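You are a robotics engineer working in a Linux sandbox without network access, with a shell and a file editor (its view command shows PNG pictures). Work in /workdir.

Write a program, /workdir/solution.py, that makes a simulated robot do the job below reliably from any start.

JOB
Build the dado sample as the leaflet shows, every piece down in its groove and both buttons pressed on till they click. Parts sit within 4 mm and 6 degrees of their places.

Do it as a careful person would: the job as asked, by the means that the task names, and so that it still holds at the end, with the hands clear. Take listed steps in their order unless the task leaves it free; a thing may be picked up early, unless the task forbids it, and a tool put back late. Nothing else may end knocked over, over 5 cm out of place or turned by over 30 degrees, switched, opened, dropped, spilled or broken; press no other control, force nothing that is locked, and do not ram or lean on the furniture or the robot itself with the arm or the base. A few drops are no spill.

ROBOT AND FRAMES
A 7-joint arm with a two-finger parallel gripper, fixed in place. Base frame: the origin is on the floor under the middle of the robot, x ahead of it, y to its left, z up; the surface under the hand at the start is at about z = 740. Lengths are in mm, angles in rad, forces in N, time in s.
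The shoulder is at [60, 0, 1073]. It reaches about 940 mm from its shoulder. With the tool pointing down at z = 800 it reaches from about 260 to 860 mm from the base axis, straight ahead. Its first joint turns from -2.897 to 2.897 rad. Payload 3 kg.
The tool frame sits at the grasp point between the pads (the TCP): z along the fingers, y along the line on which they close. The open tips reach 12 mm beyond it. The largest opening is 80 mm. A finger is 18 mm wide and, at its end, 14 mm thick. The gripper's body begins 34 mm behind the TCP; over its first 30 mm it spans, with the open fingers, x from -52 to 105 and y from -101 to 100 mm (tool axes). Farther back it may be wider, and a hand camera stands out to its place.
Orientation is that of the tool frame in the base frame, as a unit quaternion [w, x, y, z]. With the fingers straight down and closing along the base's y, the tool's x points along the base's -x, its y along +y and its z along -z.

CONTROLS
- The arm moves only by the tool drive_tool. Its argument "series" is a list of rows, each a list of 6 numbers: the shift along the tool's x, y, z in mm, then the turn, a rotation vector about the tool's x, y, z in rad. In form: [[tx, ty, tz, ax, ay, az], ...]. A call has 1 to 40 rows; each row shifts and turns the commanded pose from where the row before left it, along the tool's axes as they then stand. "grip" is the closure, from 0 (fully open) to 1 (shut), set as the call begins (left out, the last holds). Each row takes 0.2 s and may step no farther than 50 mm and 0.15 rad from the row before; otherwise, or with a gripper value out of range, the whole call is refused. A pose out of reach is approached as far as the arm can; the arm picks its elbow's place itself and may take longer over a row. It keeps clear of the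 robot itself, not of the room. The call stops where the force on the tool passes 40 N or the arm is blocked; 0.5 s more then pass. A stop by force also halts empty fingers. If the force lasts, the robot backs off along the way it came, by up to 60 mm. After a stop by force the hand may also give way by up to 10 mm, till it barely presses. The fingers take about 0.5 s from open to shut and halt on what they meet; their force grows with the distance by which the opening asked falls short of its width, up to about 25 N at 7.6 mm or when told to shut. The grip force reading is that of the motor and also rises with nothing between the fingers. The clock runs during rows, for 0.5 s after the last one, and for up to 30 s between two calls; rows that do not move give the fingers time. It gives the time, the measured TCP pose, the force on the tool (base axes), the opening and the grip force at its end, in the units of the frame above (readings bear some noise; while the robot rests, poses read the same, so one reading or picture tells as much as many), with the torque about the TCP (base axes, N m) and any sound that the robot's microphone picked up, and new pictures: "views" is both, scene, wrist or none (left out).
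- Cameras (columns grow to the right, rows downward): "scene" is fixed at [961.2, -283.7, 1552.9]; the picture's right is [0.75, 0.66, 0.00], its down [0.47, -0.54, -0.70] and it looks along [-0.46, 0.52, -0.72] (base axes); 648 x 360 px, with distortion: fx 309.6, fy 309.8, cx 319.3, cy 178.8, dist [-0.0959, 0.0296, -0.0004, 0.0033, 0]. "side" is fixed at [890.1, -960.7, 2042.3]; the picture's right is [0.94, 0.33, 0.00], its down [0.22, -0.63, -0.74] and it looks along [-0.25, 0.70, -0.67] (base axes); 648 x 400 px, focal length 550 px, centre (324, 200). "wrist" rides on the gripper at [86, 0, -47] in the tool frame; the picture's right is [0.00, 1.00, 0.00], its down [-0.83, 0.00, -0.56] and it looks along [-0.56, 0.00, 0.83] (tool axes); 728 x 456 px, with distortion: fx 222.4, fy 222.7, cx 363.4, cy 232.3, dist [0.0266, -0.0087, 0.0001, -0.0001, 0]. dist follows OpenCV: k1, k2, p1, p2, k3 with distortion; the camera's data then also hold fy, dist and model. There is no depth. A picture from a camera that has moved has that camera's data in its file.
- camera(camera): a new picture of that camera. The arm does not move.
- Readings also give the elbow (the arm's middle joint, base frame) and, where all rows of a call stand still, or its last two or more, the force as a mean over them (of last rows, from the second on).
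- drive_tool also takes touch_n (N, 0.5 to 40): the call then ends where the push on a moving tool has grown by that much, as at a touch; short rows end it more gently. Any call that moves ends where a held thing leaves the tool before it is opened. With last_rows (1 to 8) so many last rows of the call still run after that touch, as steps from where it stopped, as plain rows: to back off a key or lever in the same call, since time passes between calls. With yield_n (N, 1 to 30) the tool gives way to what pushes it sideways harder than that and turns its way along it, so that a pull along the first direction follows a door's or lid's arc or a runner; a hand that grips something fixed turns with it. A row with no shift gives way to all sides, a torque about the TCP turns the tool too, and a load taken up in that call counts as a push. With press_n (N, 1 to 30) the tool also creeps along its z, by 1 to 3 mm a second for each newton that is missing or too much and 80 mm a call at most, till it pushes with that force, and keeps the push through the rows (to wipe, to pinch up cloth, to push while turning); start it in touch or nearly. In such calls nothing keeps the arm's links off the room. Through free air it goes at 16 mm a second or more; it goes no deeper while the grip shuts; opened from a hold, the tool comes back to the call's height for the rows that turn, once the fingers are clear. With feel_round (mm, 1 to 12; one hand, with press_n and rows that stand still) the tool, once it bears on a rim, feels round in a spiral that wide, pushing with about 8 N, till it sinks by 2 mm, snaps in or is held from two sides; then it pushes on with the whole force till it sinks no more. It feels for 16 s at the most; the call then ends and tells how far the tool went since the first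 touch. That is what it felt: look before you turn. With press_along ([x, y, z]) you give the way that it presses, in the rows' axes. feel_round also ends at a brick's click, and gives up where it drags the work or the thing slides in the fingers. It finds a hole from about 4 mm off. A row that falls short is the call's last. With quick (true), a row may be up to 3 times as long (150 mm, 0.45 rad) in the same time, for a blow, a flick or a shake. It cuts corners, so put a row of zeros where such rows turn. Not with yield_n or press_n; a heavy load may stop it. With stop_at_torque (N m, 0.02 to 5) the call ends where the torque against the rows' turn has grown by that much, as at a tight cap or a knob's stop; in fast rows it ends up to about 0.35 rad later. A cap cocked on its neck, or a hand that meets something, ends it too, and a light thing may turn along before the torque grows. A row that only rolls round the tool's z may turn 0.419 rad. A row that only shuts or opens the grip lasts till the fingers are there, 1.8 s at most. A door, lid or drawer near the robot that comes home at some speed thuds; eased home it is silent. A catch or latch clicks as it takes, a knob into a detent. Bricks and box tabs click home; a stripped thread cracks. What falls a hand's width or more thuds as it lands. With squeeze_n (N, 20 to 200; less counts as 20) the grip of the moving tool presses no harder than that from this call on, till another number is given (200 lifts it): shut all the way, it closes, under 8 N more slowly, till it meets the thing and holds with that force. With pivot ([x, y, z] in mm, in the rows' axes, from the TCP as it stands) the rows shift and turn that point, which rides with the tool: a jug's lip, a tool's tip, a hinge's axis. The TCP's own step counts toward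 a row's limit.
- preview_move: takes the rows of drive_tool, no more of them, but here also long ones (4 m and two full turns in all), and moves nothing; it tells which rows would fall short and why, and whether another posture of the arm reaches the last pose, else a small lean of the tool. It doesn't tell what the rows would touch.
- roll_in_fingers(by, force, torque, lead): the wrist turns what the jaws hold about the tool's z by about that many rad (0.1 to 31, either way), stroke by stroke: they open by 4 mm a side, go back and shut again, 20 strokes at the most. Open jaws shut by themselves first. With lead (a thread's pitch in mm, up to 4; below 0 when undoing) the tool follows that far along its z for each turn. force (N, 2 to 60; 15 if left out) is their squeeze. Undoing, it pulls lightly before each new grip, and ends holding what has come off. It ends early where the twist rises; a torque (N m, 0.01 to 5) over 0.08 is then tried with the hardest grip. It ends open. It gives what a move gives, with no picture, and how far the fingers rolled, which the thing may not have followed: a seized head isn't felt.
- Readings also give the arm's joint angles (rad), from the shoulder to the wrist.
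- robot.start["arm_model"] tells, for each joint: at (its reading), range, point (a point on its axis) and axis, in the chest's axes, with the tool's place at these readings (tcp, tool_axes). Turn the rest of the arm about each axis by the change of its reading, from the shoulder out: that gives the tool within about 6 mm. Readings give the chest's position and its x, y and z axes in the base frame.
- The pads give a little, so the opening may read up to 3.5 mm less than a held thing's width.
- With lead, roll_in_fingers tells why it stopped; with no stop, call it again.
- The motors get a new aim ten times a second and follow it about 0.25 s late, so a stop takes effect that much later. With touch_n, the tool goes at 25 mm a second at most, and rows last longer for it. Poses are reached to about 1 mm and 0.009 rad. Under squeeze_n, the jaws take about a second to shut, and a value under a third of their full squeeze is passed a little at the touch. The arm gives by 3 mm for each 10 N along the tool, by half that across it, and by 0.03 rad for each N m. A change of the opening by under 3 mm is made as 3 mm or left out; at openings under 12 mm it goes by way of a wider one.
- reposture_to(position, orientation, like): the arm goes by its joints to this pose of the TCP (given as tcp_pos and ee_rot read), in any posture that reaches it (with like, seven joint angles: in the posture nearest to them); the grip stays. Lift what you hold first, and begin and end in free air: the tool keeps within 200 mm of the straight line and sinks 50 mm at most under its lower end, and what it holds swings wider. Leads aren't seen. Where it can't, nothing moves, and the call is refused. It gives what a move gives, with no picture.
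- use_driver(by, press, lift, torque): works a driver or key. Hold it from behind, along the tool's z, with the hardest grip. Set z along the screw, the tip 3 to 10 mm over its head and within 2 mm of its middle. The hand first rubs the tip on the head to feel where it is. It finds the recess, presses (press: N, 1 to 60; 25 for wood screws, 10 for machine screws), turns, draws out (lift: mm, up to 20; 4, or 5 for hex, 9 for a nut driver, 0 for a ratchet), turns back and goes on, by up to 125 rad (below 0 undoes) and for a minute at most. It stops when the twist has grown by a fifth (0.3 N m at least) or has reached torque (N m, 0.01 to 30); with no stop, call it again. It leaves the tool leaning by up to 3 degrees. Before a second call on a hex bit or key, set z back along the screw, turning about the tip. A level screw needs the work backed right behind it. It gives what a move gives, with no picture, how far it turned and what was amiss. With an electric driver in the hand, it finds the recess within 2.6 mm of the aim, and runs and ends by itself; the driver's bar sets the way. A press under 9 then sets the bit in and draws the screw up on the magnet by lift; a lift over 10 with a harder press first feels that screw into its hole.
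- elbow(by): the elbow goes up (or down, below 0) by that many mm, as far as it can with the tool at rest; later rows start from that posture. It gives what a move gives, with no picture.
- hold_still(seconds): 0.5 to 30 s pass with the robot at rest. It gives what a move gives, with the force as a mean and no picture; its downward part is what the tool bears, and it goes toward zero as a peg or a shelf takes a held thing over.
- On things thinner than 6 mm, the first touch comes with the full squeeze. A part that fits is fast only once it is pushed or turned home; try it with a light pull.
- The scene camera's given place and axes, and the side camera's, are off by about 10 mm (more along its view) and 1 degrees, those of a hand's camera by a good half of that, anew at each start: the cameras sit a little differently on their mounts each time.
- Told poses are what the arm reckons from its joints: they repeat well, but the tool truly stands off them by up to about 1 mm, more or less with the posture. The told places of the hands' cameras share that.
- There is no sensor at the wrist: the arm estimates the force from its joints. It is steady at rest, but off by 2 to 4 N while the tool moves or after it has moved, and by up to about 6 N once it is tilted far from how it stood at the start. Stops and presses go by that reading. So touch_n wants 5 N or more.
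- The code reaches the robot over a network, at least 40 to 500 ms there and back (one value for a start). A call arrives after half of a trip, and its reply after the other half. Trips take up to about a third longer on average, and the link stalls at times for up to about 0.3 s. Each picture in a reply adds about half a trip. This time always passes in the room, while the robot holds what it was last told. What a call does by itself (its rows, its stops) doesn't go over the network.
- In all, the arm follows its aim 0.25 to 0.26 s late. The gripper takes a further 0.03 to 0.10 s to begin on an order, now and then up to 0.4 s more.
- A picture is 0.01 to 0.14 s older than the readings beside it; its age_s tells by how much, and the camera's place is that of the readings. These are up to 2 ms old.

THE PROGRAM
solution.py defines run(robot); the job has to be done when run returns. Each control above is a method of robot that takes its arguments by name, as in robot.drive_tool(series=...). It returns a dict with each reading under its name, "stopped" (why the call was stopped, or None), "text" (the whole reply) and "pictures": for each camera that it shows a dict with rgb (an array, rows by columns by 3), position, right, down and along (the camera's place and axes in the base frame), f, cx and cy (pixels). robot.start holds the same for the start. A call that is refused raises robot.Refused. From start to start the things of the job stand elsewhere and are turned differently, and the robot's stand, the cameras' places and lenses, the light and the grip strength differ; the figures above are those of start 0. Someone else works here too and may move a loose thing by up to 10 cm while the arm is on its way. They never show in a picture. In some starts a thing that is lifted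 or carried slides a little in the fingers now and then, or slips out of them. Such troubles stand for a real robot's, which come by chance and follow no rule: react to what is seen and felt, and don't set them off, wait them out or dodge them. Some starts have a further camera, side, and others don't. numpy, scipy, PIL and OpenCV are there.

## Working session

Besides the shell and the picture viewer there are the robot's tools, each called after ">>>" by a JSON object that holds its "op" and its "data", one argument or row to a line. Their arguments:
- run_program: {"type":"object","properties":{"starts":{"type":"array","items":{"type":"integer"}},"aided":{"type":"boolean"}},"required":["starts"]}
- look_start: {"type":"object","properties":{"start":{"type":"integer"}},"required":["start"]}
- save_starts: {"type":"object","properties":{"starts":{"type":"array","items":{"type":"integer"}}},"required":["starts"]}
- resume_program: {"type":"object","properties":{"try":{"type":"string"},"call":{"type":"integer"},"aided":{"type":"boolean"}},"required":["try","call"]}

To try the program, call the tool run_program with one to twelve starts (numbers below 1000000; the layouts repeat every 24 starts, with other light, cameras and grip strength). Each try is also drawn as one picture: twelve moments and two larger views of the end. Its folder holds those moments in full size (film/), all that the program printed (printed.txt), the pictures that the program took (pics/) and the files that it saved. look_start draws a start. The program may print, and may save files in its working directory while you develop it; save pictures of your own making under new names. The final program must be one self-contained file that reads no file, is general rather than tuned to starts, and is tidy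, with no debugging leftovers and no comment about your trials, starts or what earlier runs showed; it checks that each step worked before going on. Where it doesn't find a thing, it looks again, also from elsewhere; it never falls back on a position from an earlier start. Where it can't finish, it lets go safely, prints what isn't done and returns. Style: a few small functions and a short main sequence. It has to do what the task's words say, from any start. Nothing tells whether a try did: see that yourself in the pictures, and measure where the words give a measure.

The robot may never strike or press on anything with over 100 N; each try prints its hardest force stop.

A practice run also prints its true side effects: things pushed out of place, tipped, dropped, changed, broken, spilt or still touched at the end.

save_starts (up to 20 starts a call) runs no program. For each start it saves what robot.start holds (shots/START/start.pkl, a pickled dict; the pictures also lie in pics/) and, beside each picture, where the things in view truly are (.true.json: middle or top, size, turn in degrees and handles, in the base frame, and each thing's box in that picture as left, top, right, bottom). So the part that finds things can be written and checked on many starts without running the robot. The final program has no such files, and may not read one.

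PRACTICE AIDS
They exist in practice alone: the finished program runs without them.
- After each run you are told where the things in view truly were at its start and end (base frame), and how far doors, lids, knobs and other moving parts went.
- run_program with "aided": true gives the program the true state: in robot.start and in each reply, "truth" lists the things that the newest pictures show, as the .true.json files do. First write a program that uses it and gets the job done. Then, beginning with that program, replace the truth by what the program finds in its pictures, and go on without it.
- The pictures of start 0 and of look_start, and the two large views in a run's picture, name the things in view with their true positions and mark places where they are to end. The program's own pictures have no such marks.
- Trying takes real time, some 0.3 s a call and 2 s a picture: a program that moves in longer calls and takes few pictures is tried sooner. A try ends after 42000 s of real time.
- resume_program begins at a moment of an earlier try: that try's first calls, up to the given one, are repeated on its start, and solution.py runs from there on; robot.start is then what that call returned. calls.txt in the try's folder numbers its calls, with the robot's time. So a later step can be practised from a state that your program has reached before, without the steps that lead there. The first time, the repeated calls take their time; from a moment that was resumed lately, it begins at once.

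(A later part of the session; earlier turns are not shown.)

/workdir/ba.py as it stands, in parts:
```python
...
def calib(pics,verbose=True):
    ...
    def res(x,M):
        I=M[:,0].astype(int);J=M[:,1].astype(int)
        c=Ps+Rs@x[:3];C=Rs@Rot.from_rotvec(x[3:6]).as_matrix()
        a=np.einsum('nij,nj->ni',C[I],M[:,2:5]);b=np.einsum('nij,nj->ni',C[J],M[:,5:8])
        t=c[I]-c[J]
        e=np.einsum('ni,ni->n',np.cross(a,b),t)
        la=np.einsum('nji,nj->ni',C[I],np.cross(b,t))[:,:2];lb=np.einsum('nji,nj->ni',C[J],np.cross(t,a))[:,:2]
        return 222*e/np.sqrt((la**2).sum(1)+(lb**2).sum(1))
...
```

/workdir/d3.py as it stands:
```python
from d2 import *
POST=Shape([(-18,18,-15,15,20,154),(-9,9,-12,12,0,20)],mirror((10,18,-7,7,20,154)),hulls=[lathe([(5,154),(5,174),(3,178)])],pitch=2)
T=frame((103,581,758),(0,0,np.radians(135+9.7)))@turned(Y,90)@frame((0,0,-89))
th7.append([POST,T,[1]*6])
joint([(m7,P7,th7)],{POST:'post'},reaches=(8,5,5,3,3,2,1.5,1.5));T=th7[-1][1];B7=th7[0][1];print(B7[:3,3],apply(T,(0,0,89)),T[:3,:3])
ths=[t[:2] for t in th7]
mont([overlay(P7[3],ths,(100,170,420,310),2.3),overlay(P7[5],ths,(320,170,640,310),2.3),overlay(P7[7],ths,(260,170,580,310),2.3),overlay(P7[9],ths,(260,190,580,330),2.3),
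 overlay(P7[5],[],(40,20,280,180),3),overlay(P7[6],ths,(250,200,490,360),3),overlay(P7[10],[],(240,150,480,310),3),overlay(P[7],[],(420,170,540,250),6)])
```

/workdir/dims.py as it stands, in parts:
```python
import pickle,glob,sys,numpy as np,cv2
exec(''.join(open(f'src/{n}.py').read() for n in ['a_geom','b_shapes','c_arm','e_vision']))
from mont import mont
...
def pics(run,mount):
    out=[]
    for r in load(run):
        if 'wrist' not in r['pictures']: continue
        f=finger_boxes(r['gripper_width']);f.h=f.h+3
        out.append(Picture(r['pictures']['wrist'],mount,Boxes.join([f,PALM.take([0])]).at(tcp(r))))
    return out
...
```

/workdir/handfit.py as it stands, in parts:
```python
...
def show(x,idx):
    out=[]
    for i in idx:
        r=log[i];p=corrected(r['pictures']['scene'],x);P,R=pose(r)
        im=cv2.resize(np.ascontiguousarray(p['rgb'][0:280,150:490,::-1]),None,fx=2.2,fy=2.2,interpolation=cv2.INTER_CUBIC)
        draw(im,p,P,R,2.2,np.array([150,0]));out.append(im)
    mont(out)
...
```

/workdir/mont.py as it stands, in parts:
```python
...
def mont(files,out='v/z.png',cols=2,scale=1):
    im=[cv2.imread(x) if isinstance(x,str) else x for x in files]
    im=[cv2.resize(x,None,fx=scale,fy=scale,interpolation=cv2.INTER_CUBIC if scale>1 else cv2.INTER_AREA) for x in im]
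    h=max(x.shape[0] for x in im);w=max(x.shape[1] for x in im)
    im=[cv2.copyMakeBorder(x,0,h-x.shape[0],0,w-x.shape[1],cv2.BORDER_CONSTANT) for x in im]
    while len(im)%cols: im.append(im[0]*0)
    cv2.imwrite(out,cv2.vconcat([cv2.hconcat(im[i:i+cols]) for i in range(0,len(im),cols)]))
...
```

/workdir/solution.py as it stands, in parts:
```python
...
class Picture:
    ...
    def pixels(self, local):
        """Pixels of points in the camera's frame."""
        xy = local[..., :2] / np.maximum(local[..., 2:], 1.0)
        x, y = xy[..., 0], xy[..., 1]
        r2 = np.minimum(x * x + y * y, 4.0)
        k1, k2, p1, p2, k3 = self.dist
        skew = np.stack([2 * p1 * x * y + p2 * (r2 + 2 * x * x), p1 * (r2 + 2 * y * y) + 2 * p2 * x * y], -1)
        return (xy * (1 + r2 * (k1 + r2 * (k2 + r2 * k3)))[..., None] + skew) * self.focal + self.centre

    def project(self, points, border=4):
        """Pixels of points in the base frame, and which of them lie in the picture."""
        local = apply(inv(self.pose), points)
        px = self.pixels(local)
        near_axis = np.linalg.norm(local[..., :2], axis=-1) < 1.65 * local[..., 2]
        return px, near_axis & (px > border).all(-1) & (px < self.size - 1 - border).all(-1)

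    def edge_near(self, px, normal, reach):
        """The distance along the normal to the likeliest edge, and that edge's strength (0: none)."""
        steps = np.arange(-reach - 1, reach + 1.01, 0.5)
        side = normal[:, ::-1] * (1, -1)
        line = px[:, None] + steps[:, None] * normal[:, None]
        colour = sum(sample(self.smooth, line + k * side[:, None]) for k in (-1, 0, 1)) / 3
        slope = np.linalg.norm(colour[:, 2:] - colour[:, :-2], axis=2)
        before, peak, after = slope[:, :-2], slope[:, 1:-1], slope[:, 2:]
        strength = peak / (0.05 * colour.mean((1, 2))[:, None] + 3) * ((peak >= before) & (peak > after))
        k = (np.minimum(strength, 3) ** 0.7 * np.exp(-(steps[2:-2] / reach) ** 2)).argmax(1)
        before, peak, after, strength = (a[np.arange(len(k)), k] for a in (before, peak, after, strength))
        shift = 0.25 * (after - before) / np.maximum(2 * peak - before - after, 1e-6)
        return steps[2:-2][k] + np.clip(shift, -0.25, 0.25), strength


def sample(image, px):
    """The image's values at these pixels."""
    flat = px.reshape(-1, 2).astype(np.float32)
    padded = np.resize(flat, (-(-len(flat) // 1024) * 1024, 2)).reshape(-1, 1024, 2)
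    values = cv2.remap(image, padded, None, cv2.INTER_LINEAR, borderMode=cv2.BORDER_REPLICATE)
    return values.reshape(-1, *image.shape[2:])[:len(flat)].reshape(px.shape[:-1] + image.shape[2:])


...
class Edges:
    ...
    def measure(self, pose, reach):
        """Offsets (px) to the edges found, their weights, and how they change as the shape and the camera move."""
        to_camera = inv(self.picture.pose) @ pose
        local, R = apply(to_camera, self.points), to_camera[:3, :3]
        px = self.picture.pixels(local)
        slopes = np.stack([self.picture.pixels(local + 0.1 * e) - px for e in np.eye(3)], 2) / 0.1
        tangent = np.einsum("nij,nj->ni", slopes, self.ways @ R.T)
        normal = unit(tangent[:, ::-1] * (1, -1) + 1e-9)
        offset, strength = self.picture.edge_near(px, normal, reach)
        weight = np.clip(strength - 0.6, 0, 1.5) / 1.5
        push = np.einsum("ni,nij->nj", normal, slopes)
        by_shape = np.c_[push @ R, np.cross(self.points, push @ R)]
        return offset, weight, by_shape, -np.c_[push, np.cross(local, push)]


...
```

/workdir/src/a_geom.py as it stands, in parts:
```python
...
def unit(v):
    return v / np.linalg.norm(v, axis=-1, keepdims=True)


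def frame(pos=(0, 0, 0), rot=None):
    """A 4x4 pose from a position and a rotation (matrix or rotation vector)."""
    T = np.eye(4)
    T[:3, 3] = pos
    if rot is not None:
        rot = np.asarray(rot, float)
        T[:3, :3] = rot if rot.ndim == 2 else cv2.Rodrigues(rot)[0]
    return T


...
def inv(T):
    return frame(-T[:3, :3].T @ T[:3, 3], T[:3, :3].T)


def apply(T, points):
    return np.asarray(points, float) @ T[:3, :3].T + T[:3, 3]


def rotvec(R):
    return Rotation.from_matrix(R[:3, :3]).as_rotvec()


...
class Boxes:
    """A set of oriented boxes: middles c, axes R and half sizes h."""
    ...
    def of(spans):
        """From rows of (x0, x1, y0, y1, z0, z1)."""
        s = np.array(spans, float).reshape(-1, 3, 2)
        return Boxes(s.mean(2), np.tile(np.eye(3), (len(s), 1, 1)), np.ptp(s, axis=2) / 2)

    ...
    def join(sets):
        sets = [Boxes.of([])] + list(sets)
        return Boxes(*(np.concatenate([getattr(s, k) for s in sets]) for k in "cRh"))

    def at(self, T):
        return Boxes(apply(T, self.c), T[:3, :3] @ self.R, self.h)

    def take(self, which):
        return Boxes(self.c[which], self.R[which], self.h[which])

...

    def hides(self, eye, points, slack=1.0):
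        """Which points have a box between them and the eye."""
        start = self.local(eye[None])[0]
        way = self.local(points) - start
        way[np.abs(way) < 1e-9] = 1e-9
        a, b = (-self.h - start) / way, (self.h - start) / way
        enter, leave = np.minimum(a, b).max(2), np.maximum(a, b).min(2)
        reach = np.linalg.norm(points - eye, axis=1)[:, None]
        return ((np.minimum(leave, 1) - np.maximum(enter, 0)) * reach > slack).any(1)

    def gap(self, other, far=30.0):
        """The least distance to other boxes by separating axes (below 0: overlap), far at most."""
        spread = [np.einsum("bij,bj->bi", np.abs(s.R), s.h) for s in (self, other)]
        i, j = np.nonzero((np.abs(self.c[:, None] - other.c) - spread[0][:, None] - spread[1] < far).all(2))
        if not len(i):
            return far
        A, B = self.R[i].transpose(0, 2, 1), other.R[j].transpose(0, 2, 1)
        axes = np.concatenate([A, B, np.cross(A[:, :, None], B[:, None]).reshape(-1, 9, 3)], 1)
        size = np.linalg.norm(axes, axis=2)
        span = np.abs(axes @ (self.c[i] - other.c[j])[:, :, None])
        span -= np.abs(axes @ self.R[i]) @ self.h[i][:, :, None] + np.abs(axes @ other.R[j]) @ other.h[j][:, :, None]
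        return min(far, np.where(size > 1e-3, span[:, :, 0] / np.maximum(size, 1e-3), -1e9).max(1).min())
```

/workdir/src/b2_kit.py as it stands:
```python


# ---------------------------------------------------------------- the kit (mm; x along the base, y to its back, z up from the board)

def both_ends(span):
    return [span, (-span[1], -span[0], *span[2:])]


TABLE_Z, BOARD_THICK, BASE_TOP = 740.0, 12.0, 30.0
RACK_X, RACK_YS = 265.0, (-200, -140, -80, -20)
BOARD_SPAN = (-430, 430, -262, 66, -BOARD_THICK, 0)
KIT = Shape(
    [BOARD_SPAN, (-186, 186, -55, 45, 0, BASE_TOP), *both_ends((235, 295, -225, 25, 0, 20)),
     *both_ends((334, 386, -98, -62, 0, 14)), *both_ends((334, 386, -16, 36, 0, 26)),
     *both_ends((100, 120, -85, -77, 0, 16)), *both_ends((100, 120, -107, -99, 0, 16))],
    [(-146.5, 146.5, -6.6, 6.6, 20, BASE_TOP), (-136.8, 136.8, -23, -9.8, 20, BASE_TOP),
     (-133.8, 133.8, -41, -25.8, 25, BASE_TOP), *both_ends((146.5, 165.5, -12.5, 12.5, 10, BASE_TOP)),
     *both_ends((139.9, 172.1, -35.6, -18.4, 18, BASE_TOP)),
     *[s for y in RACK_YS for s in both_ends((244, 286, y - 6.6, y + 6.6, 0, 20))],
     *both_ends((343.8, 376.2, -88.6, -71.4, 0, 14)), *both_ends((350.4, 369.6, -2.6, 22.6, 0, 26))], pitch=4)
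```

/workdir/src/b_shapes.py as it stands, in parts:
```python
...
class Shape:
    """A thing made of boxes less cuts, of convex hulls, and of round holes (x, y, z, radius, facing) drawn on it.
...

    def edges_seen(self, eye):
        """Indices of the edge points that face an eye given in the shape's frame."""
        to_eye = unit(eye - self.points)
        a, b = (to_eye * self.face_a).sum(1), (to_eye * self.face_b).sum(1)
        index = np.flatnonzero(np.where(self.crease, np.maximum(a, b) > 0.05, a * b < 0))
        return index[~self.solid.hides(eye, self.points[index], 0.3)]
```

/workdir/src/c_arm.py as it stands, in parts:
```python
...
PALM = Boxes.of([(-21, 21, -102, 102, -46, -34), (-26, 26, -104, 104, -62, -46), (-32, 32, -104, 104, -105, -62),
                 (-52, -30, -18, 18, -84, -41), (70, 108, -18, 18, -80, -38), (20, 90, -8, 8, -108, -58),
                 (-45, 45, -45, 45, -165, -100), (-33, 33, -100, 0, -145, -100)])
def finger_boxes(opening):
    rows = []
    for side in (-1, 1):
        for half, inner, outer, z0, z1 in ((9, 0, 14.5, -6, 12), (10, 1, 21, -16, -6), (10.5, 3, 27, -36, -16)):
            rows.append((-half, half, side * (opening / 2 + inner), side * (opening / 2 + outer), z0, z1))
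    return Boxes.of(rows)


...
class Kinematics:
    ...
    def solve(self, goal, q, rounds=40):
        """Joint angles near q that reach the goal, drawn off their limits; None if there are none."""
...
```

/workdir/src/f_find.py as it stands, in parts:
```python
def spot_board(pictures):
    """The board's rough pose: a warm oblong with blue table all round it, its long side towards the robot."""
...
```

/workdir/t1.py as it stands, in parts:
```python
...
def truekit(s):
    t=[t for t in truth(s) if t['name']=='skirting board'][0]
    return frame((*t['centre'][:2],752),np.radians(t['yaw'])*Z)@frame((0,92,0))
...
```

View /workdir/v/a.png

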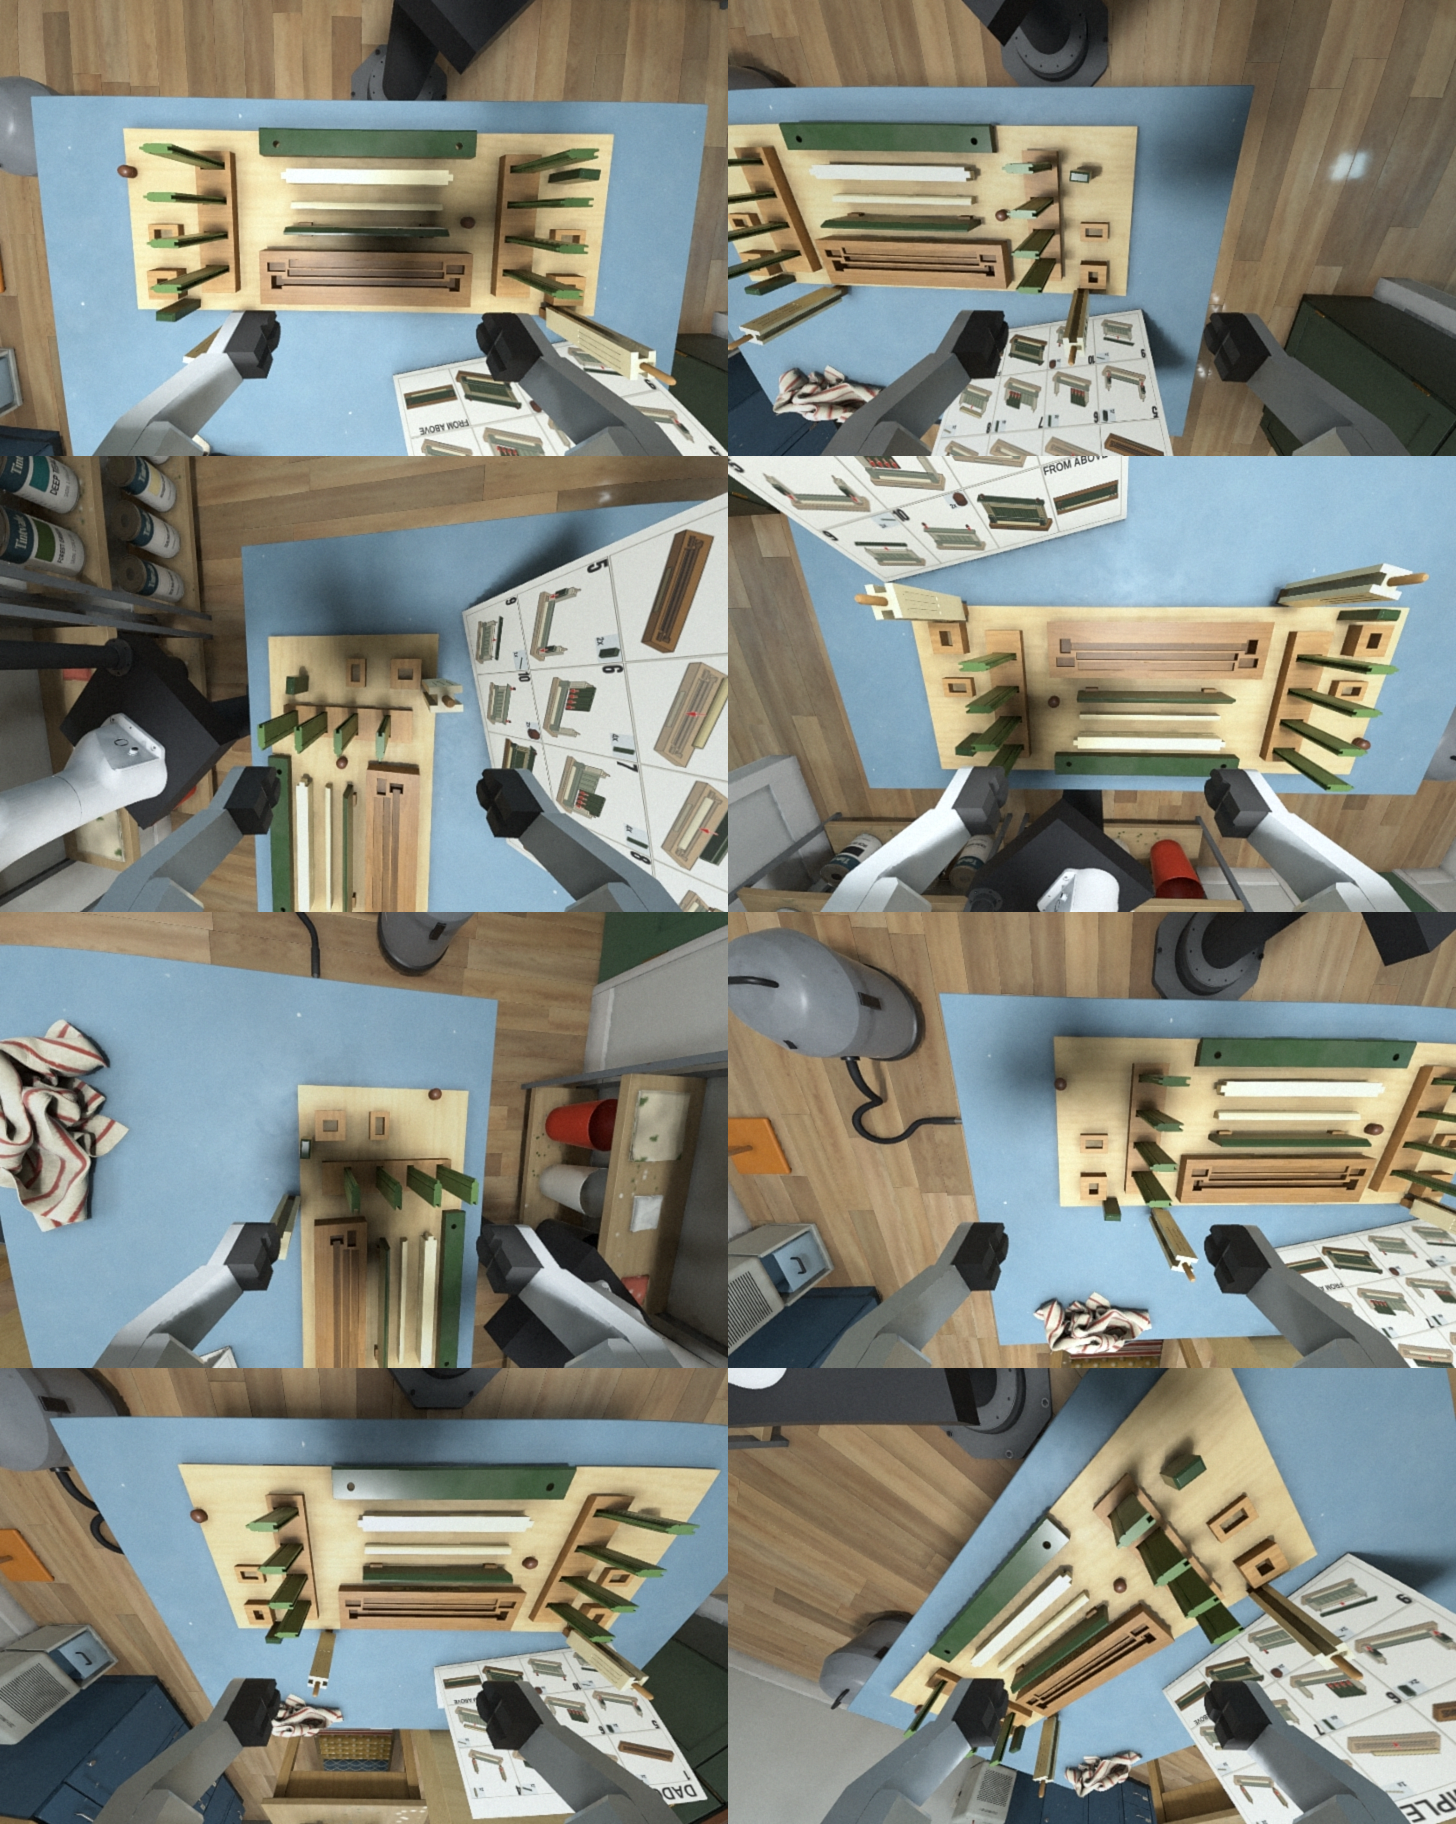

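View /workdir/v/z.png

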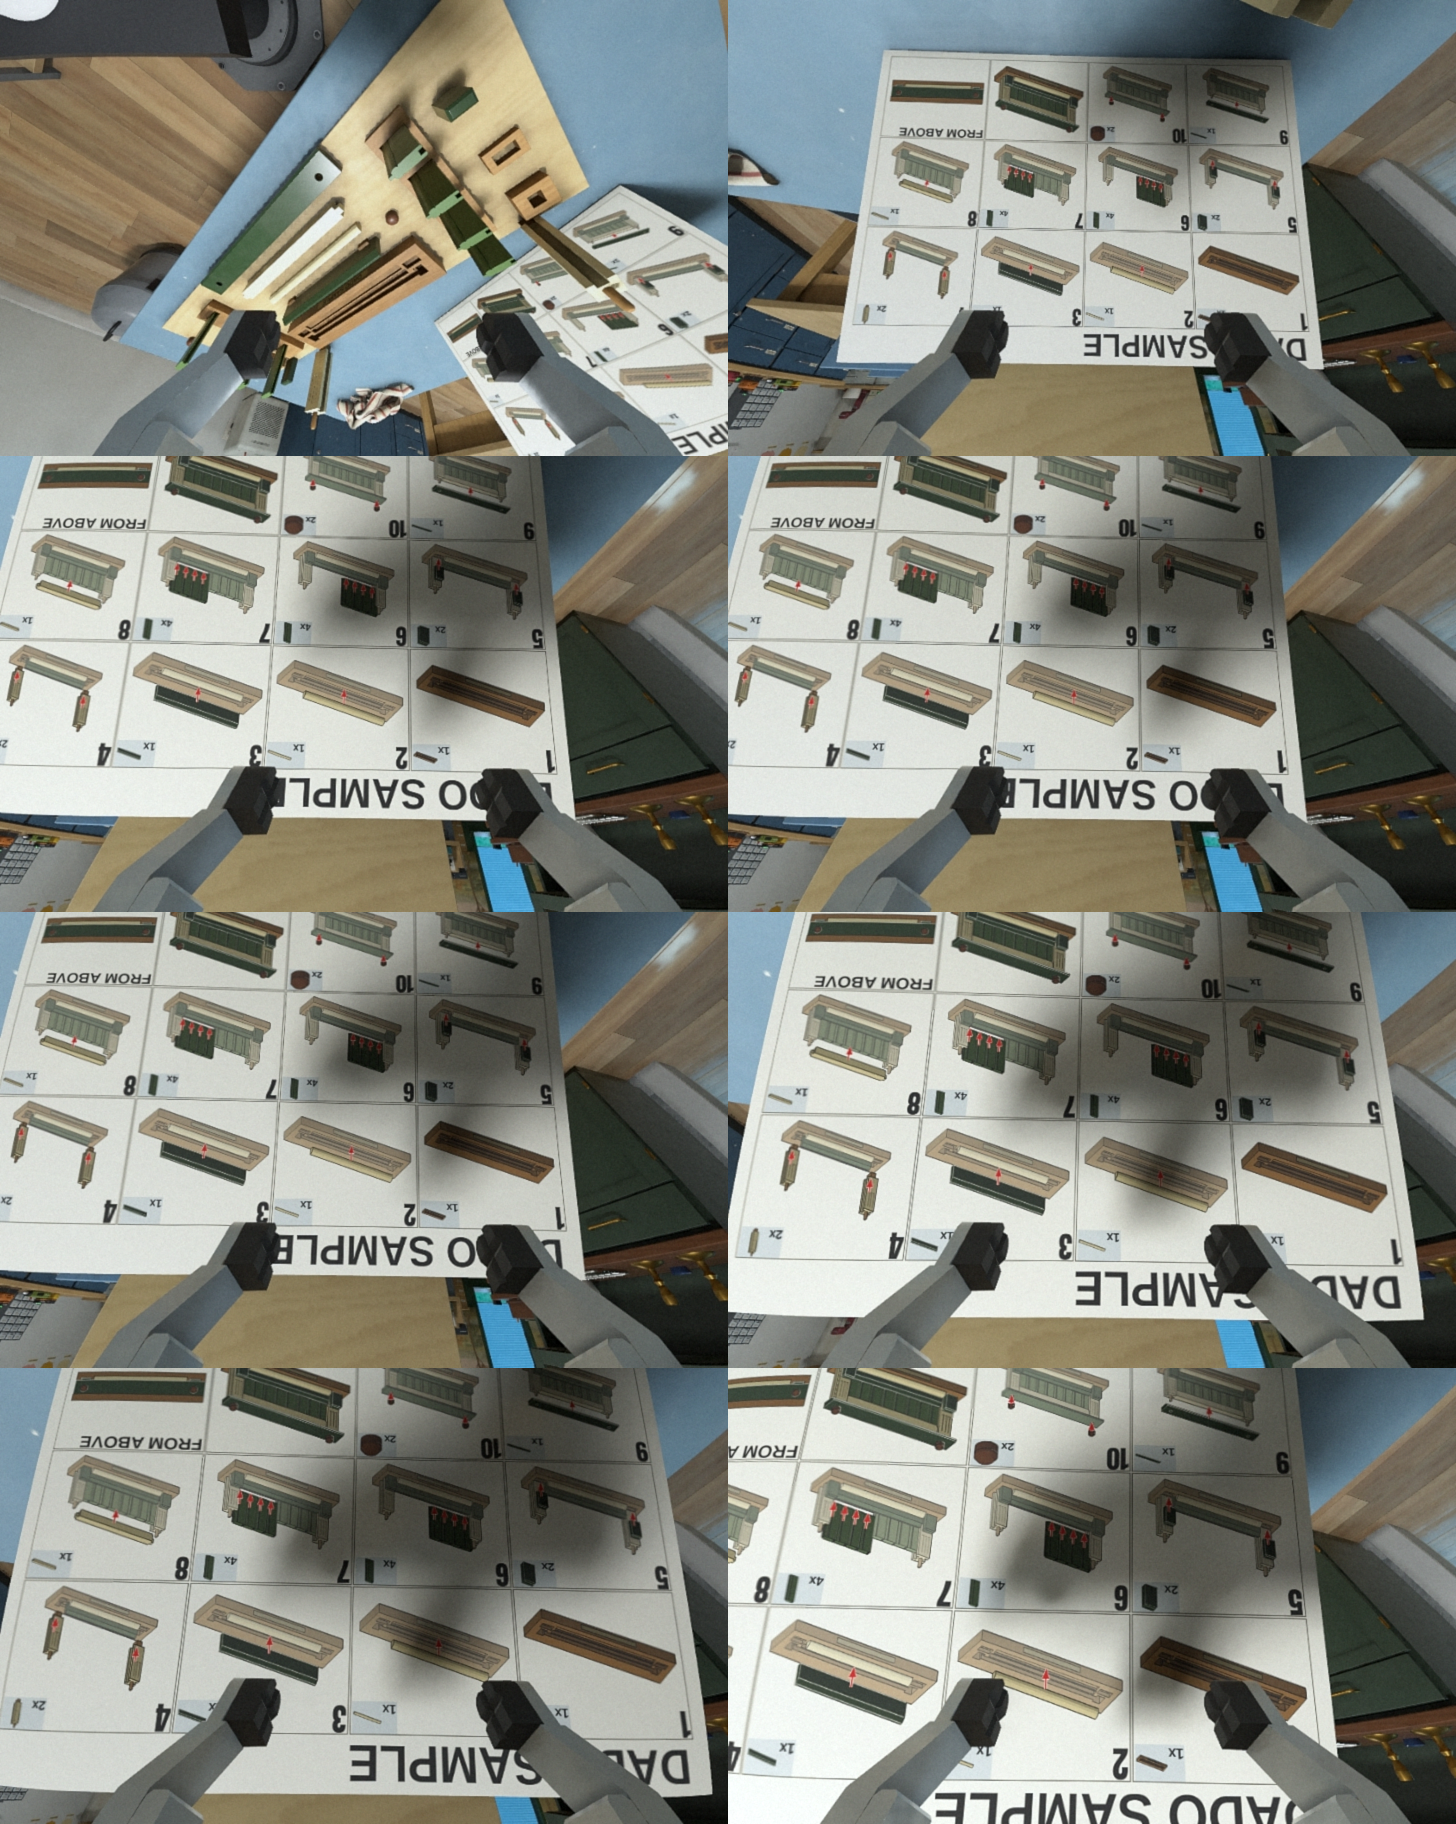

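```bash
cd /workdir && mkdir -p old && cp -r src old/src0 && mv ba.py cams.py d1.py d2.py d3.py dev.py dims.py geo.py handfit.py rect.py old/ && cat > src/e_vision.py <<'EOF'


# ---------------------------------------------------------------- seeing

def camera_pose(data):
    return frame(data["position"], Rotation.from_matrix(np.c_[data["right"], data["down"], data["along"]]).as_matrix())


def sample(image, px):
    """The image's values at these pixels."""
    flat = px.reshape(-1, 2).astype(np.float32)
    padded = np.resize(flat, (len(flat) // 1024 * 1024 + 1024, 2)).reshape(-1, 1024, 2)
    values = cv2.remap(image, padded, None, cv2.INTER_LINEAR, borderMode=cv2.BORDER_REPLICATE)
    return values.reshape(-1, *image.shape[2:])[:len(flat)].reshape(px.shape[:-1] + image.shape[2:])


class Picture:
    """A picture, its camera's pose, and the boxes of the hand that stand in its view."""

    def __init__(self, data, blockers=NOTHING):
        self.pose, self.blockers = camera_pose(data), blockers
        self.focal = np.array([data["f"], data.get("fy", data["f"])])
        self.centre = np.array([data["cx"], data["cy"]], float)
        self.dist = np.array(data.get("dist", np.zeros(5)), float)
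        self.rgb = np.ascontiguousarray(data["rgb"])
        self.size = np.array(self.rgb.shape[1::-1])
        self.smooth = cv2.GaussianBlur(self.rgb.astype(np.float32), (0, 0), 0.6)

    def pixels(self, local):
        """Pixels of points in the camera's frame."""
        xy = local[..., :2] / np.maximum(local[..., 2:], 1.0)
        x, y = xy[..., 0], xy[..., 1]
        r2 = np.minimum(x * x + y * y, 4.0)
        k1, k2, p1, p2, k3 = self.dist.tolist()
        skew = np.stack([2 * p1 * x * y + p2 * (r2 + 2 * x * x), p1 * (r2 + 2 * y * y) + 2 * p2 * x * y], -1)
        return (xy * (1 + r2 * (k1 + r2 * (k2 + r2 * k3)))[..., None] + skew) * self.focal + self.centre

    def project(self, points, border=4):
        """Pixels of points in the base frame, and which of them lie in the picture."""
        local = apply(inv(self.pose), points)
        px = self.pixels(local)
        near_axis = np.hypot(local[..., 0], local[..., 1]) < 1.65 * local[..., 2]
        return px, near_axis & (px > border).all(-1) & (px < self.size - 1 - border).all(-1)

    def edge_near(self, px, normal, reach):
        """The distance along the normal to the likeliest edge, and that edge's strength (0: none)."""
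        steps = np.arange(-reach - 1, reach + 1.01, 0.5)
        side = normal[:, ::-1] * (1, -1)
        line = px[:, None] + steps[:, None] * normal[:, None]
        colour = sum(sample(self.smooth, line + k * side[:, None]) for k in (-1, 0, 1)) / 3
        slope = np.linalg.norm(colour[:, 2:] - colour[:, :-2], axis=2)
        before, peak, after = slope[:, :-2], slope[:, 1:-1], slope[:, 2:]
        strength = peak / (0.05 * colour.mean((1, 2))[:, None] + 3) * ((peak >= before) & (peak > after))
        k = (np.minimum(strength, 3) ** 0.7 * np.exp(-(steps[2:-2] / reach) ** 2)).argmax(1)
        before, peak, after, strength = (a[np.arange(len(k)), k] for a in (before, peak, after, strength))
        shift = 0.25 * (after - before) / np.maximum(2 * peak - before - after, 1e-6)
        return steps[2:-2][k] + np.clip(shift, -0.25, 0.25), strength


class Edges:
    """The edge points of some bodies (shape, pose) that a picture can show, in the base frame."""

    def __init__(self, picture, bodies, hiders=NOTHING):
        self.picture, eye, rows = picture, picture.pose[:3, 3], []
        for shape, pose in bodies:
            index = np.flatnonzero(picture.project(apply(pose, shape.points))[1])
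            index = shape.facing(apply(inv(pose), eye), index)
            rows.append(np.c_[apply(pose, shape.points[index]), shape.ways[index] @ pose[:3, :3].T])
        rows = np.concatenate(rows)
        hiders = Boxes.join([hiders, picture.blockers, *(shape.solid.at(pose) for shape, pose in bodies)])
        rows = rows[~hiders.hides(eye, rows[:, :3])]
        self.points, self.ways = rows[:, :3], rows[:, 3:]

    def measure(self, motion, reach):
        """With the bodies moved: offsets (px) to the picture's edges, their weights, the points and px per mm."""
        points, to_camera = apply(motion, self.points), inv(self.picture.pose)
        local = apply(to_camera, points)
        px = self.picture.pixels(local)
        slopes = np.stack([self.picture.pixels(local + 0.1 * e) - px for e in to_camera[:3, :3].T], 2) / 0.1
        tangent = np.einsum("nij,nj->ni", slopes, self.ways @ motion[:3, :3].T)
        normal = unit(tangent[:, ::-1] * (1, -1) + 1e-9)
        offset, strength = self.picture.edge_near(px, normal, reach)
        weight = np.clip(strength - 0.6, 0, 1.5) / 1.5 / (1 + (offset / (0.3 * reach)) ** 2) ** 2
        return offset, weight, points, np.einsum("ni,nij->nj", normal, slopes)


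def rates(pivot, points, push):
    """How the offsets change with a shift along and a turn about the pivot's axes."""
    push = push @ pivot[:3, :3]
    return np.c_[push, np.cross(apply(inv(pivot), points), push)]


def nudge(step):
    return frame(step[:3], step[3:])


def improve(total, spread, J, offset, weight):
    """A least-squares step for unknowns that have moved by total so far and are known to within spread."""
    stiff = 1 / np.asarray(spread, float) ** 2
    return np.linalg.solve(J.T @ (J * weight[:, None]) + np.diag(stiff), J.T @ (weight * offset) - stiff * total)


def align(bodies, pictures, hiders, pivot, spread, reaches):
    """The motion that lays the bodies' edges on those in the pictures; spread is what it may be, about the pivot."""
    edges = [Edges(picture, bodies, hiders) for picture in pictures]
    total, motion = np.zeros(6), np.eye(4)
    for reach in reaches:
        offset, weight, points, push = map(np.concatenate, zip(*(e.measure(motion, reach) for e in edges)))
        total += improve(total, spread, rates(motion @ pivot, points, push), offset, weight)
        motion = pivot @ nudge(total) @ inv(pivot)
    return motion


def calibrate(pictures, kit):
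    """The hand camera's true seat and the kit's pose, from pictures of the kit. The pictures are set right."""
    told, total = [picture.pose for picture in pictures], np.zeros(12)
    spread = (10, 10, 10, 0.02, 0.02, 0.02, 30, 30, 0.5, 0.001, 0.001, 0.05)
    for shape, reaches in ((BOARD, (24, 24, 16, 12, 8, 6, 4)), (KIT, (4, 3, 3, 2)), (KIT, (2, 1.5, 1.5))):
        pose = kit @ nudge(total[6:])
        edges = [Edges(picture, [(shape, pose)]) for picture in pictures]
        for reach in reaches:
            now, rows = kit @ nudge(total[6:]), []
            for e in edges:
                offset, weight, points, push = e.measure(now @ inv(pose), reach)
                rows.append((np.c_[-rates(e.picture.pose, points, push), rates(now, points, push)], offset, weight))
            total += improve(total, spread, *map(np.concatenate, zip(*rows)))
            for picture, T in zip(pictures, told):
                picture.pose = T @ nudge(total[:6])
    return nudge(total[:6]), kit @ nudge(total[6:])
EOF
python - <<'EOF'
import re
s=open('/workdir/src/a_geom.py').read()
old=s[s.index('    def hides('):s.index('    def gap(')]
new='''    def hides(self, eye, points, slack=0.6):
        """Which points have a box between them and the eye."""
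        way, to_box = points - eye, self.c - eye
        reach = np.linalg.norm(way, axis=1)
        along = np.clip(way @ to_box.T / reach[:, None], 0, reach[:, None])
        n, b = np.nonzero((to_box ** 2).sum(1) - along ** 2 < (self.h ** 2).sum(1))
        start, way = self.local(eye[None])[0][b], np.einsum("nji,nj->ni", self.R[b], way[n]) + 1e-9
        low, high = (-self.h[b] - start) / way, (self.h[b] - start) / way
        inside = np.minimum(np.maximum(low, high).min(1), 1) - np.maximum(np.minimum(low, high).max(1), 0)
        return np.bincount(n[inside * reach[n] > slack], minlength=len(points)) > 0

'''
s=s.replace(old,new).rstrip('\n')+'\n\n\nNOTHING = Boxes.of([])\n'
open('/workdir/src/a_geom.py','w').write(s)
s=open('/workdir/src/b_shapes.py').read()
s=s[:s.index('    def edges_seen')]+'''    def facing(self, eye, index):
        """Those of the indexed edge points that show as an edge to an eye given in the shape's frame."""
        to_eye = unit(eye - self.points[index])
        a, b = (to_eye * self.face_a[index]).sum(1), (to_eye * self.face_b[index]).sum(1)
        return index[np.where(self.crease[index], np.maximum(a, b) > 0.05, a * b < 0)]
'''
open('/workdir/src/b_shapes.py','w').write(s)
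s=open('/workdir/src/b2_kit.py').read()
s=s.replace('KIT = Shape(','BOARD = Shape([BOARD_SPAN])\nKIT = Shape(')
open('/workdir/src/b2_kit.py','w').write(s)
EOF
cat > lib.py <<'EOF'
import pickle,glob,json,time,sys,os
from mont import mont
for n in ['a_geom','b_shapes','b2_kit','b3_parts','c_arm','e_vision','f_find']:
    if os.path.exists(f'/workdir/src/{n}.py'): exec(compile(open(f'/workdir/src/{n}.py').read(),f'src/{n}.py','exec'))
np.set_printoptions(suppress=True,precision=2,linewidth=200)
def load(run): return pickle.load(open(glob.glob(f'/workdir/runs/{run}/log.pkl')[0],'rb'))
def survey(s): return load(f'00[89]_start{s}')
def tcp(r):
    q=r['ee_rot']; return frame(r['tcp_pos'],Rotation.from_quat([*q[1:],q[0]]).as_matrix())
def wpics(log):
    out=[]
    for r in log:
        if 'wrist' not in r['pictures']: continue
        f=finger_boxes(r['gripper_width']);f.h=f.h+3
        out.append(Picture(r['pictures']['wrist'],Boxes.join([f,PALM.take([0])]).at(tcp(r))))
    return out
def truth(s):
    th={}
    for f in glob.glob(f'/workdir/shots/{s}/pics/*.true.json'):
        for t in json.load(open(f))['things']: th[(t['name'],tuple(t['centre']))]=t
    return list(th.values())
def truekit(s):
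    t=[t for t in truth(s) if t['name']=='skirting board'][0]
    return frame((*t['centre'][:2],752),np.radians(t['yaw'])*Z)@frame((0,92,0))
def overlay(p,things,box=None,s=2,hiders=None):
    x0,y0,x1,y1=box or (0,0,*p.size)
    im=cv2.resize(p.rgb[y0:y1,x0:x1,::-1],None,fx=s,fy=s,interpolation=cv2.INTER_CUBIC)
    if things:
        e=Edges(p,things,hiders or NOTHING)
        for q in p.project(e.points)[0]:
            cv2.circle(im,tuple((((q-(x0,y0)+.5)*s-.5)*16).astype(int)),10,(255,0,255),-1,cv2.LINE_AA,4)
    return im
def around(p,pt,w=60,h=None):
    h=h or w
    c=p.project(np.array([pt]))[0][0].astype(int)
    x0=int(np.clip(c[0]-w,0,p.size[0]-2*w));y0=int(np.clip(c[1]-h,0,p.size[1]-2*h))
    return (x0,y0,x0+2*w,y0+2*h)
def rect(p,T,r1,r2,s,grid=10,gamma=1):
    a=np.arange(r1[0],r1[1],1/s);b=np.arange(r2[1],r2[0],-1/s)
    A,B=np.meshgrid(a,b)
    uv=p.project(apply(T,np.stack([A,B,0*A],-1)))[0].astype(np.float32)
    im=cv2.remap(np.ascontiguousarray(p.rgb[:,:,::-1]),uv,None,cv2.INTER_CUBIC)
    im=np.clip(255*(im/255.)**gamma,0,255).astype(np.uint8)
    if grid:
      for x in np.arange(np.ceil(r1[0]/grid)*grid,r1[1],grid):
        cv2.putText(im,'%g'%x,(int((x-r1[0])*s)-10,12),0,.4,(255,0,255))
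        for y in np.arange(np.ceil(r2[0]/grid)*grid,r2[1],grid):
            cv2.circle(im,(int(round((x-r1[0])*s)),int(round((r2[1]-y)*s))),1,(255,0,255),-1)
      for y in np.arange(np.ceil(r2[0]/grid)*grid,r2[1],grid): cv2.putText(im,'%g'%y,(0,int((r2[1]-y)*s)+4),0,.4,(255,0,255))
    return im
def calibrated(s):
    f=f'/workdir/cache/cal{s}.pkl'
    log=survey(s);P=wpics(log)
    if os.path.exists(f):
        m,K=pickle.load(open(f,'rb'))
        for p in P: p.pose=p.pose@m
    else:
        K0,_=spot_board([Picture(p) for p in log[0]['pictures'].values()])
        m,K=calibrate(P,K0); pickle.dump((m,K),open(f,'wb'))
    return P,m,K
EOF
mkdir -p cache; cat > t2.py <<'EOF'
from lib import *
for s in range(24):
    t=time.time();P,m,K=calibrated(s)
    D=inv(truekit(s))@K
    sup=[];dr=[]
    for p in P:
        e=Edges(p,[(KIT,K)]);o,w,_,_=e.measure(np.eye(4),1.5);sup.append(w.mean())
        M=align([(KIT,K)],[p],NOTHING,p.pose,(.7,.7,.7,.002,.002,.002),(2,1.5,1.5));M=inv(p.pose)@M@p.pose;dr.append(np.r_[M[:3,3],rotvec(M)*1000])
    print(s,m[:3,3].round(1),(rotvec(m)*1000).round(1),'|',D[:3,3].round(1),np.degrees(rotvec(D))[2].round(2),'sup',np.round(np.mean(sup),2),'drift',np.std(dr,0).round(1),round(time.time()-t,1))
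EOF
python t2.py
```

```text
0 [-4.7  2.6  7.4] [ 0.1 -5.  -8.3] | [ 0.3 -1.7 -0. ] -0.12 sup 0.33 drift [0.2 0.1 0.1 0.3 0.4 0.8] 0.8
1 [  7.2   0.7 -11.2] [ 6.2 -0.1  3.9] | [ 1.1 -1.1 -0.5] -0.02 sup 0.33 drift [0.1 0.1 0.1 0.3 0.3 0.7] 0.8
2 [-2.   6.9 -6.3] [-2.4  4.9  3.3] | [ 1.1 -1.1 -0.7] 0.02 sup 0.29 drift [0.2 0.1 0.1 0.2 0.4 0.5] 0.8
3 [-0.4  0.9 -3. ] [  2.    4.  -12.2] | [ 0.9 -1.5 -0.8] -0.02 sup 0.3 drift [0.2 0.1 0.2 0.5 0.5 0.4] 0.8
4 [-0.4  5.7  7.3] [2.5 1.7 5.5] | [-1.3 -0.9 -0.9] 0.02 sup 0.3 drift [0.2 0.1 0.1 0.4 0.4 0.7] 0.7
5 [ 7.8  0.5 -6.3] [-2.7 -0.6 -6.7] | [ 0.7 -1.9 -1.3] -0.1 sup 0.32 drift [0.2 0.1 0.1 0.4 0.4 0.5] 0.8
6 [ 0.4 -0.5 10.4] [ 1.7 -1.5 -4.6] | [ 2.3 -2.  -0. ] -0.14 sup 0.32 drift [0.2 0.1 0.1 0.3 0.5 0.8] 0.8
7 [-1.2  2.1 13.7] [  1.4 -13.4  -5.6] | [-1.6  0.6 -0.7] -0.0 sup 0.28 drift [0.2 0.1 0.1 0.2 0.4 0.3] 0.8
8 [-0.3 -1.7  9.6] [1.2 1.  7.3] | [-0.1 -0.1 -0.8] 0.01 sup 0.32 drift [0.2 0.1 0.1 0.3 0.3 0.3] 0.7
9 [-7.9  1.7  8.9] [-0.   5.7 -0.4] | [-1.4 -0.3 -0.4] 0.05 sup 0.33 drift [0.2 0.1 0.1 0.4 0.4 0.5] 0.8
10 [ -2.   -3.3 -14.4] [-1.9  0.7 -4.4] | [-1.6 -0.4 -0.7] -0.02 sup 0.29 drift [0.1 0.1 0.1 0.3 0.3 0.3] 0.8
11 [-6.2 -4.   1.4] [-0.1 -3.5 -7.4] | [ -0.2 -18.5  -0.6] 0.62 sup 0.13 drift [0.2 0.2 0.2 0.5 0.3 0.8] 0.8
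12 [ 1.2 -4.7 -4. ] [-0.6 -2.2  6.6] | [ 0.9 -1.6 -1.5] -0.05 sup 0.24 drift [0.2 0.2 0.3 0.4 0.3 0.3] 0.8
13 [-3.9 -0.4  2.8] [-11.1 -10.9   4.7] | [-0.9  0.2 -0.7] 0.03 sup 0.32 drift [0.2 0.1 0.2 0.1 0.4 0.3] 0.8
14 [-4.9  1.6 -1.5] [ -8.3 -10.9  -2.8] | [ 0.9 -0.9 -0.3] -0.02 sup 0.34 drift [0.1 0.1 0.2 0.3 0.3 0.4] 0.8
15 [ 0.6  4.  -4. ] [-6.6  2.3  7.9] | [ 0.2 -0.6 -0.8] 0.11 sup 0.31 drift [0.1 0.1 0.2 0.2 0.5 0.5] 0.8
16 [-5.9  6.1 -4.6] [ 5.1 -6.6  8.3] | [ 0.5 -0.4 -0.2] 0.01 sup 0.35 drift [0.1 0.1 0.1 0.2 0.4 0.8] 0.8
17 [ -0.7   4.1 -11.2] [3.3 5.5 7. ] | [-0.2 -1.1 -0.4] 0.07 sup 0.29 drift [0.1 0.1 0.1 0.2 0.4 0.4] 0.8
18 [ 3.6 -1.1 -2.3] [ 4.4  1.6 -2.5] | [-0.2  0.2 -1.1] 0.01 sup 0.31 drift [0.2 0.1 0.1 0.3 0.3 0.6] 0.8
19 [  1.3   9.3 -10.5] [ 6.3 -0.3  7.8] | [-1.5 -1.4 -1.2] 0.08 sup 0.3 drift [0.2 0.1 0.2 0.6 0.3 0.6] 0.8
20 [ -2.2   1.4 -11.5] [-2.3 10.3 -0.5] | [-1.3 -0.5 -0.6] -0.04 sup 0.28 drift [0.1 0.1 0.2 0.3 0.4 0.5] 0.8
21 [ 2.4 -2.2  2.2] [-6.8  2.3 -3.9] | [-1.6  0.4 -0.6] 0.08 sup 0.27 drift [0.1 0.1 0.2 0.4 0.2 0.4] 0.8
22 [ 2.9 -5.5  1.3] [ 1.7 -6.7  4.1] | [-1.2 -0.9 -0.7] 0.05 sup 0.28 drift [0.1 0.1 0.1 0.4 0.3 0.4] 0.8
23 [-0.3 -0.6  2.2] [ 2.3  1.9 -0.7] | [-0.8 -1.6 -0.7] 0.04 sup 0.31 drift [0.1 0.1 0.1 0.2 0.4 0.6] 0.8
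```

```bash
cd /workdir && python - <<'EOF'
s=open('src/e_vision.py').read()
s+='''

def support(bodies, pictures, hiders=NOTHING, reach=2.5):
    """For each edge point of the bodies that a picture can show, how well it does show (0 to 1)."""
    return np.concatenate([Edges(p, bodies, hiders).measure(np.eye(4), reach)[1] for p in pictures])
'''
s=s.replace('''def calibrate(pictures, kit):
    """The hand camera's true seat and the kit's pose, from pictures of the kit. The pictures are set right."""''','''def calibrate(pictures, kit, hiders=NOTHING, rough=True):
    """The correction of the hand camera's seat, the kit's pose, and how well its edges then show."""''')
s=s.replace('''    for shape, reaches in ((BOARD, (24, 24, 16, 12, 8, 6, 4)), (KIT, (4, 3, 3, 2)), (KIT, (2, 1.5, 1.5))):
        pose = kit @ nudge(total[6:])
        edges = [Edges(picture, [(shape, pose)]) for picture in pictures]''','''    for shape, reaches in [(BOARD, (16, 12, 8, 6, 4))] * rough + [(KIT, (4, 3, 3, 2)), (KIT, (2, 1.5, 1.5))]:
        pose = kit @ nudge(total[6:])
        edges = [Edges(picture, [(shape, pose)], hiders) for picture in pictures]''')
s=s.replace('''    return nudge(total[:6]), kit @ nudge(total[6:])
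''','''    for picture, T in zip(pictures, told):
        picture.pose = T
    return nudge(total[:6]), kit @ nudge(total[6:]), np.concatenate([row[2] for row in rows]).mean()
''')
open('src/e_vision.py','w').write(s)
s=open('lib.py').read()
s=s[:s.index('def calibrated')]+'''def calibrated(s):
    f=f'/workdir/cache/cal{s}.pkl'
    log=survey(s);P=wpics(log)
    if os.path.exists(f): m,K=pickle.load(open(f,'rb'))
    else:
        K0,_=spot_board([Picture(p) for p in log[0]['pictures'].values()])
        R=[calibrate(P,K0@frame((0,d,0))) for d in (-25,0,25)]
        print([round(r[2],2) for r in R],end=' ')
        m,K,_=max(R,key=lambda r:r[2]); pickle.dump((m,K),open(f,'wb'))
    for p in P: p.pose=p.pose@m
    return P,m,K
'''
open('lib.py','w').write(s)
EOF
rm cache/*; cat > t2.py <<'EOF'
from lib import *
ims=[]
for s in range(24):
    P,m,K=calibrated(s)
    print(s,(inv(truekit(s))@K)[:3,3].round(1),end=' | ' if s%3<2 else '\n')
    im=rect(P[1],K,(-560,560),(-340,230),0.6,0);cv2.putText(im,str(s),(5,25),0,.9,(0,0,255),2);ims.append(im)
mont(ims[:12],'v/a.png',3);mont(ims[12:],'v/z.png',3)
EOF
python t2.py | sed 's/np.float64//g'
```

```text
[(0.12), (0.32), (0.1)] 0 [ 0.3 -1.7 -0.1] | [(0.14), (0.32), (0.13)] 1 [ 1.1 -1.1 -0.4] | [(0.11), (0.29), (0.11)] 2 [ 1.1 -1.1 -0.7]
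[(0.1), (0.23), (0.3)] 3 [ 0.9 -1.4 -0.7] | [(0.16), (0.3), (0.1)] 4 [-1.3 -0.7 -0.8] | [(0.11), (0.32), (0.09)] 5 [ 0.7 -1.9 -1.3]
[(0.18), (0.32), (0.1)] 6 [ 2.3 -1.9 -0.2] | [(0.08), (0.13), (0.1)] 7 [-6.6 -3.4  0.5] | [(0.11), (0.32), (0.1)] 8 [-0.1 -0.1 -0.8]
[(0.13), (0.33), (0.1)] 9 [-1.4 -0.2 -0.4] | [(0.08), (0.11), (0.29)] 10 [-1.5 -0.3 -0.5] | [(0.12), (0.12), (0.31)] 11 [ 0.7 -1.3 -1.1]
[(0.1), (0.24), (0.2)] 12 [ 0.9 -1.6 -1.5] | [(0.13), (0.32), (0.12)] 13 [-0.9  0.3 -0.7] | [(0.1), (0.34), (0.13)] 14 [ 0.9 -0.9 -0.3]
[(0.11), (0.21), (0.32)] 15 [ 0.3 -0.3 -0.9] | [(0.16), (0.35), (0.12)] 16 [ 0.5 -0.4 -0.2] | [(0.1), (0.29), (0.1)] 17 [-0.2 -1.1 -0.4]
[(0.12), (0.31), (0.12)] 18 [-0.2  0.2 -1.1] | [(0.13), (0.3), (0.12)] 19 [-1.5 -1.3 -1.3] | [(0.09), (0.28), (0.11)] 20 [-1.3 -0.5 -0.6]
[(0.11), (0.27), (0.16)] 21 [-1.6  0.4 -0.7] | [(0.11), (0.28), (0.11)] 22 [-1.2 -0.9 -0.7] | [(0.12), (0.31), (0.13)] 23 [-0.9 -1.6 -0.7]
```

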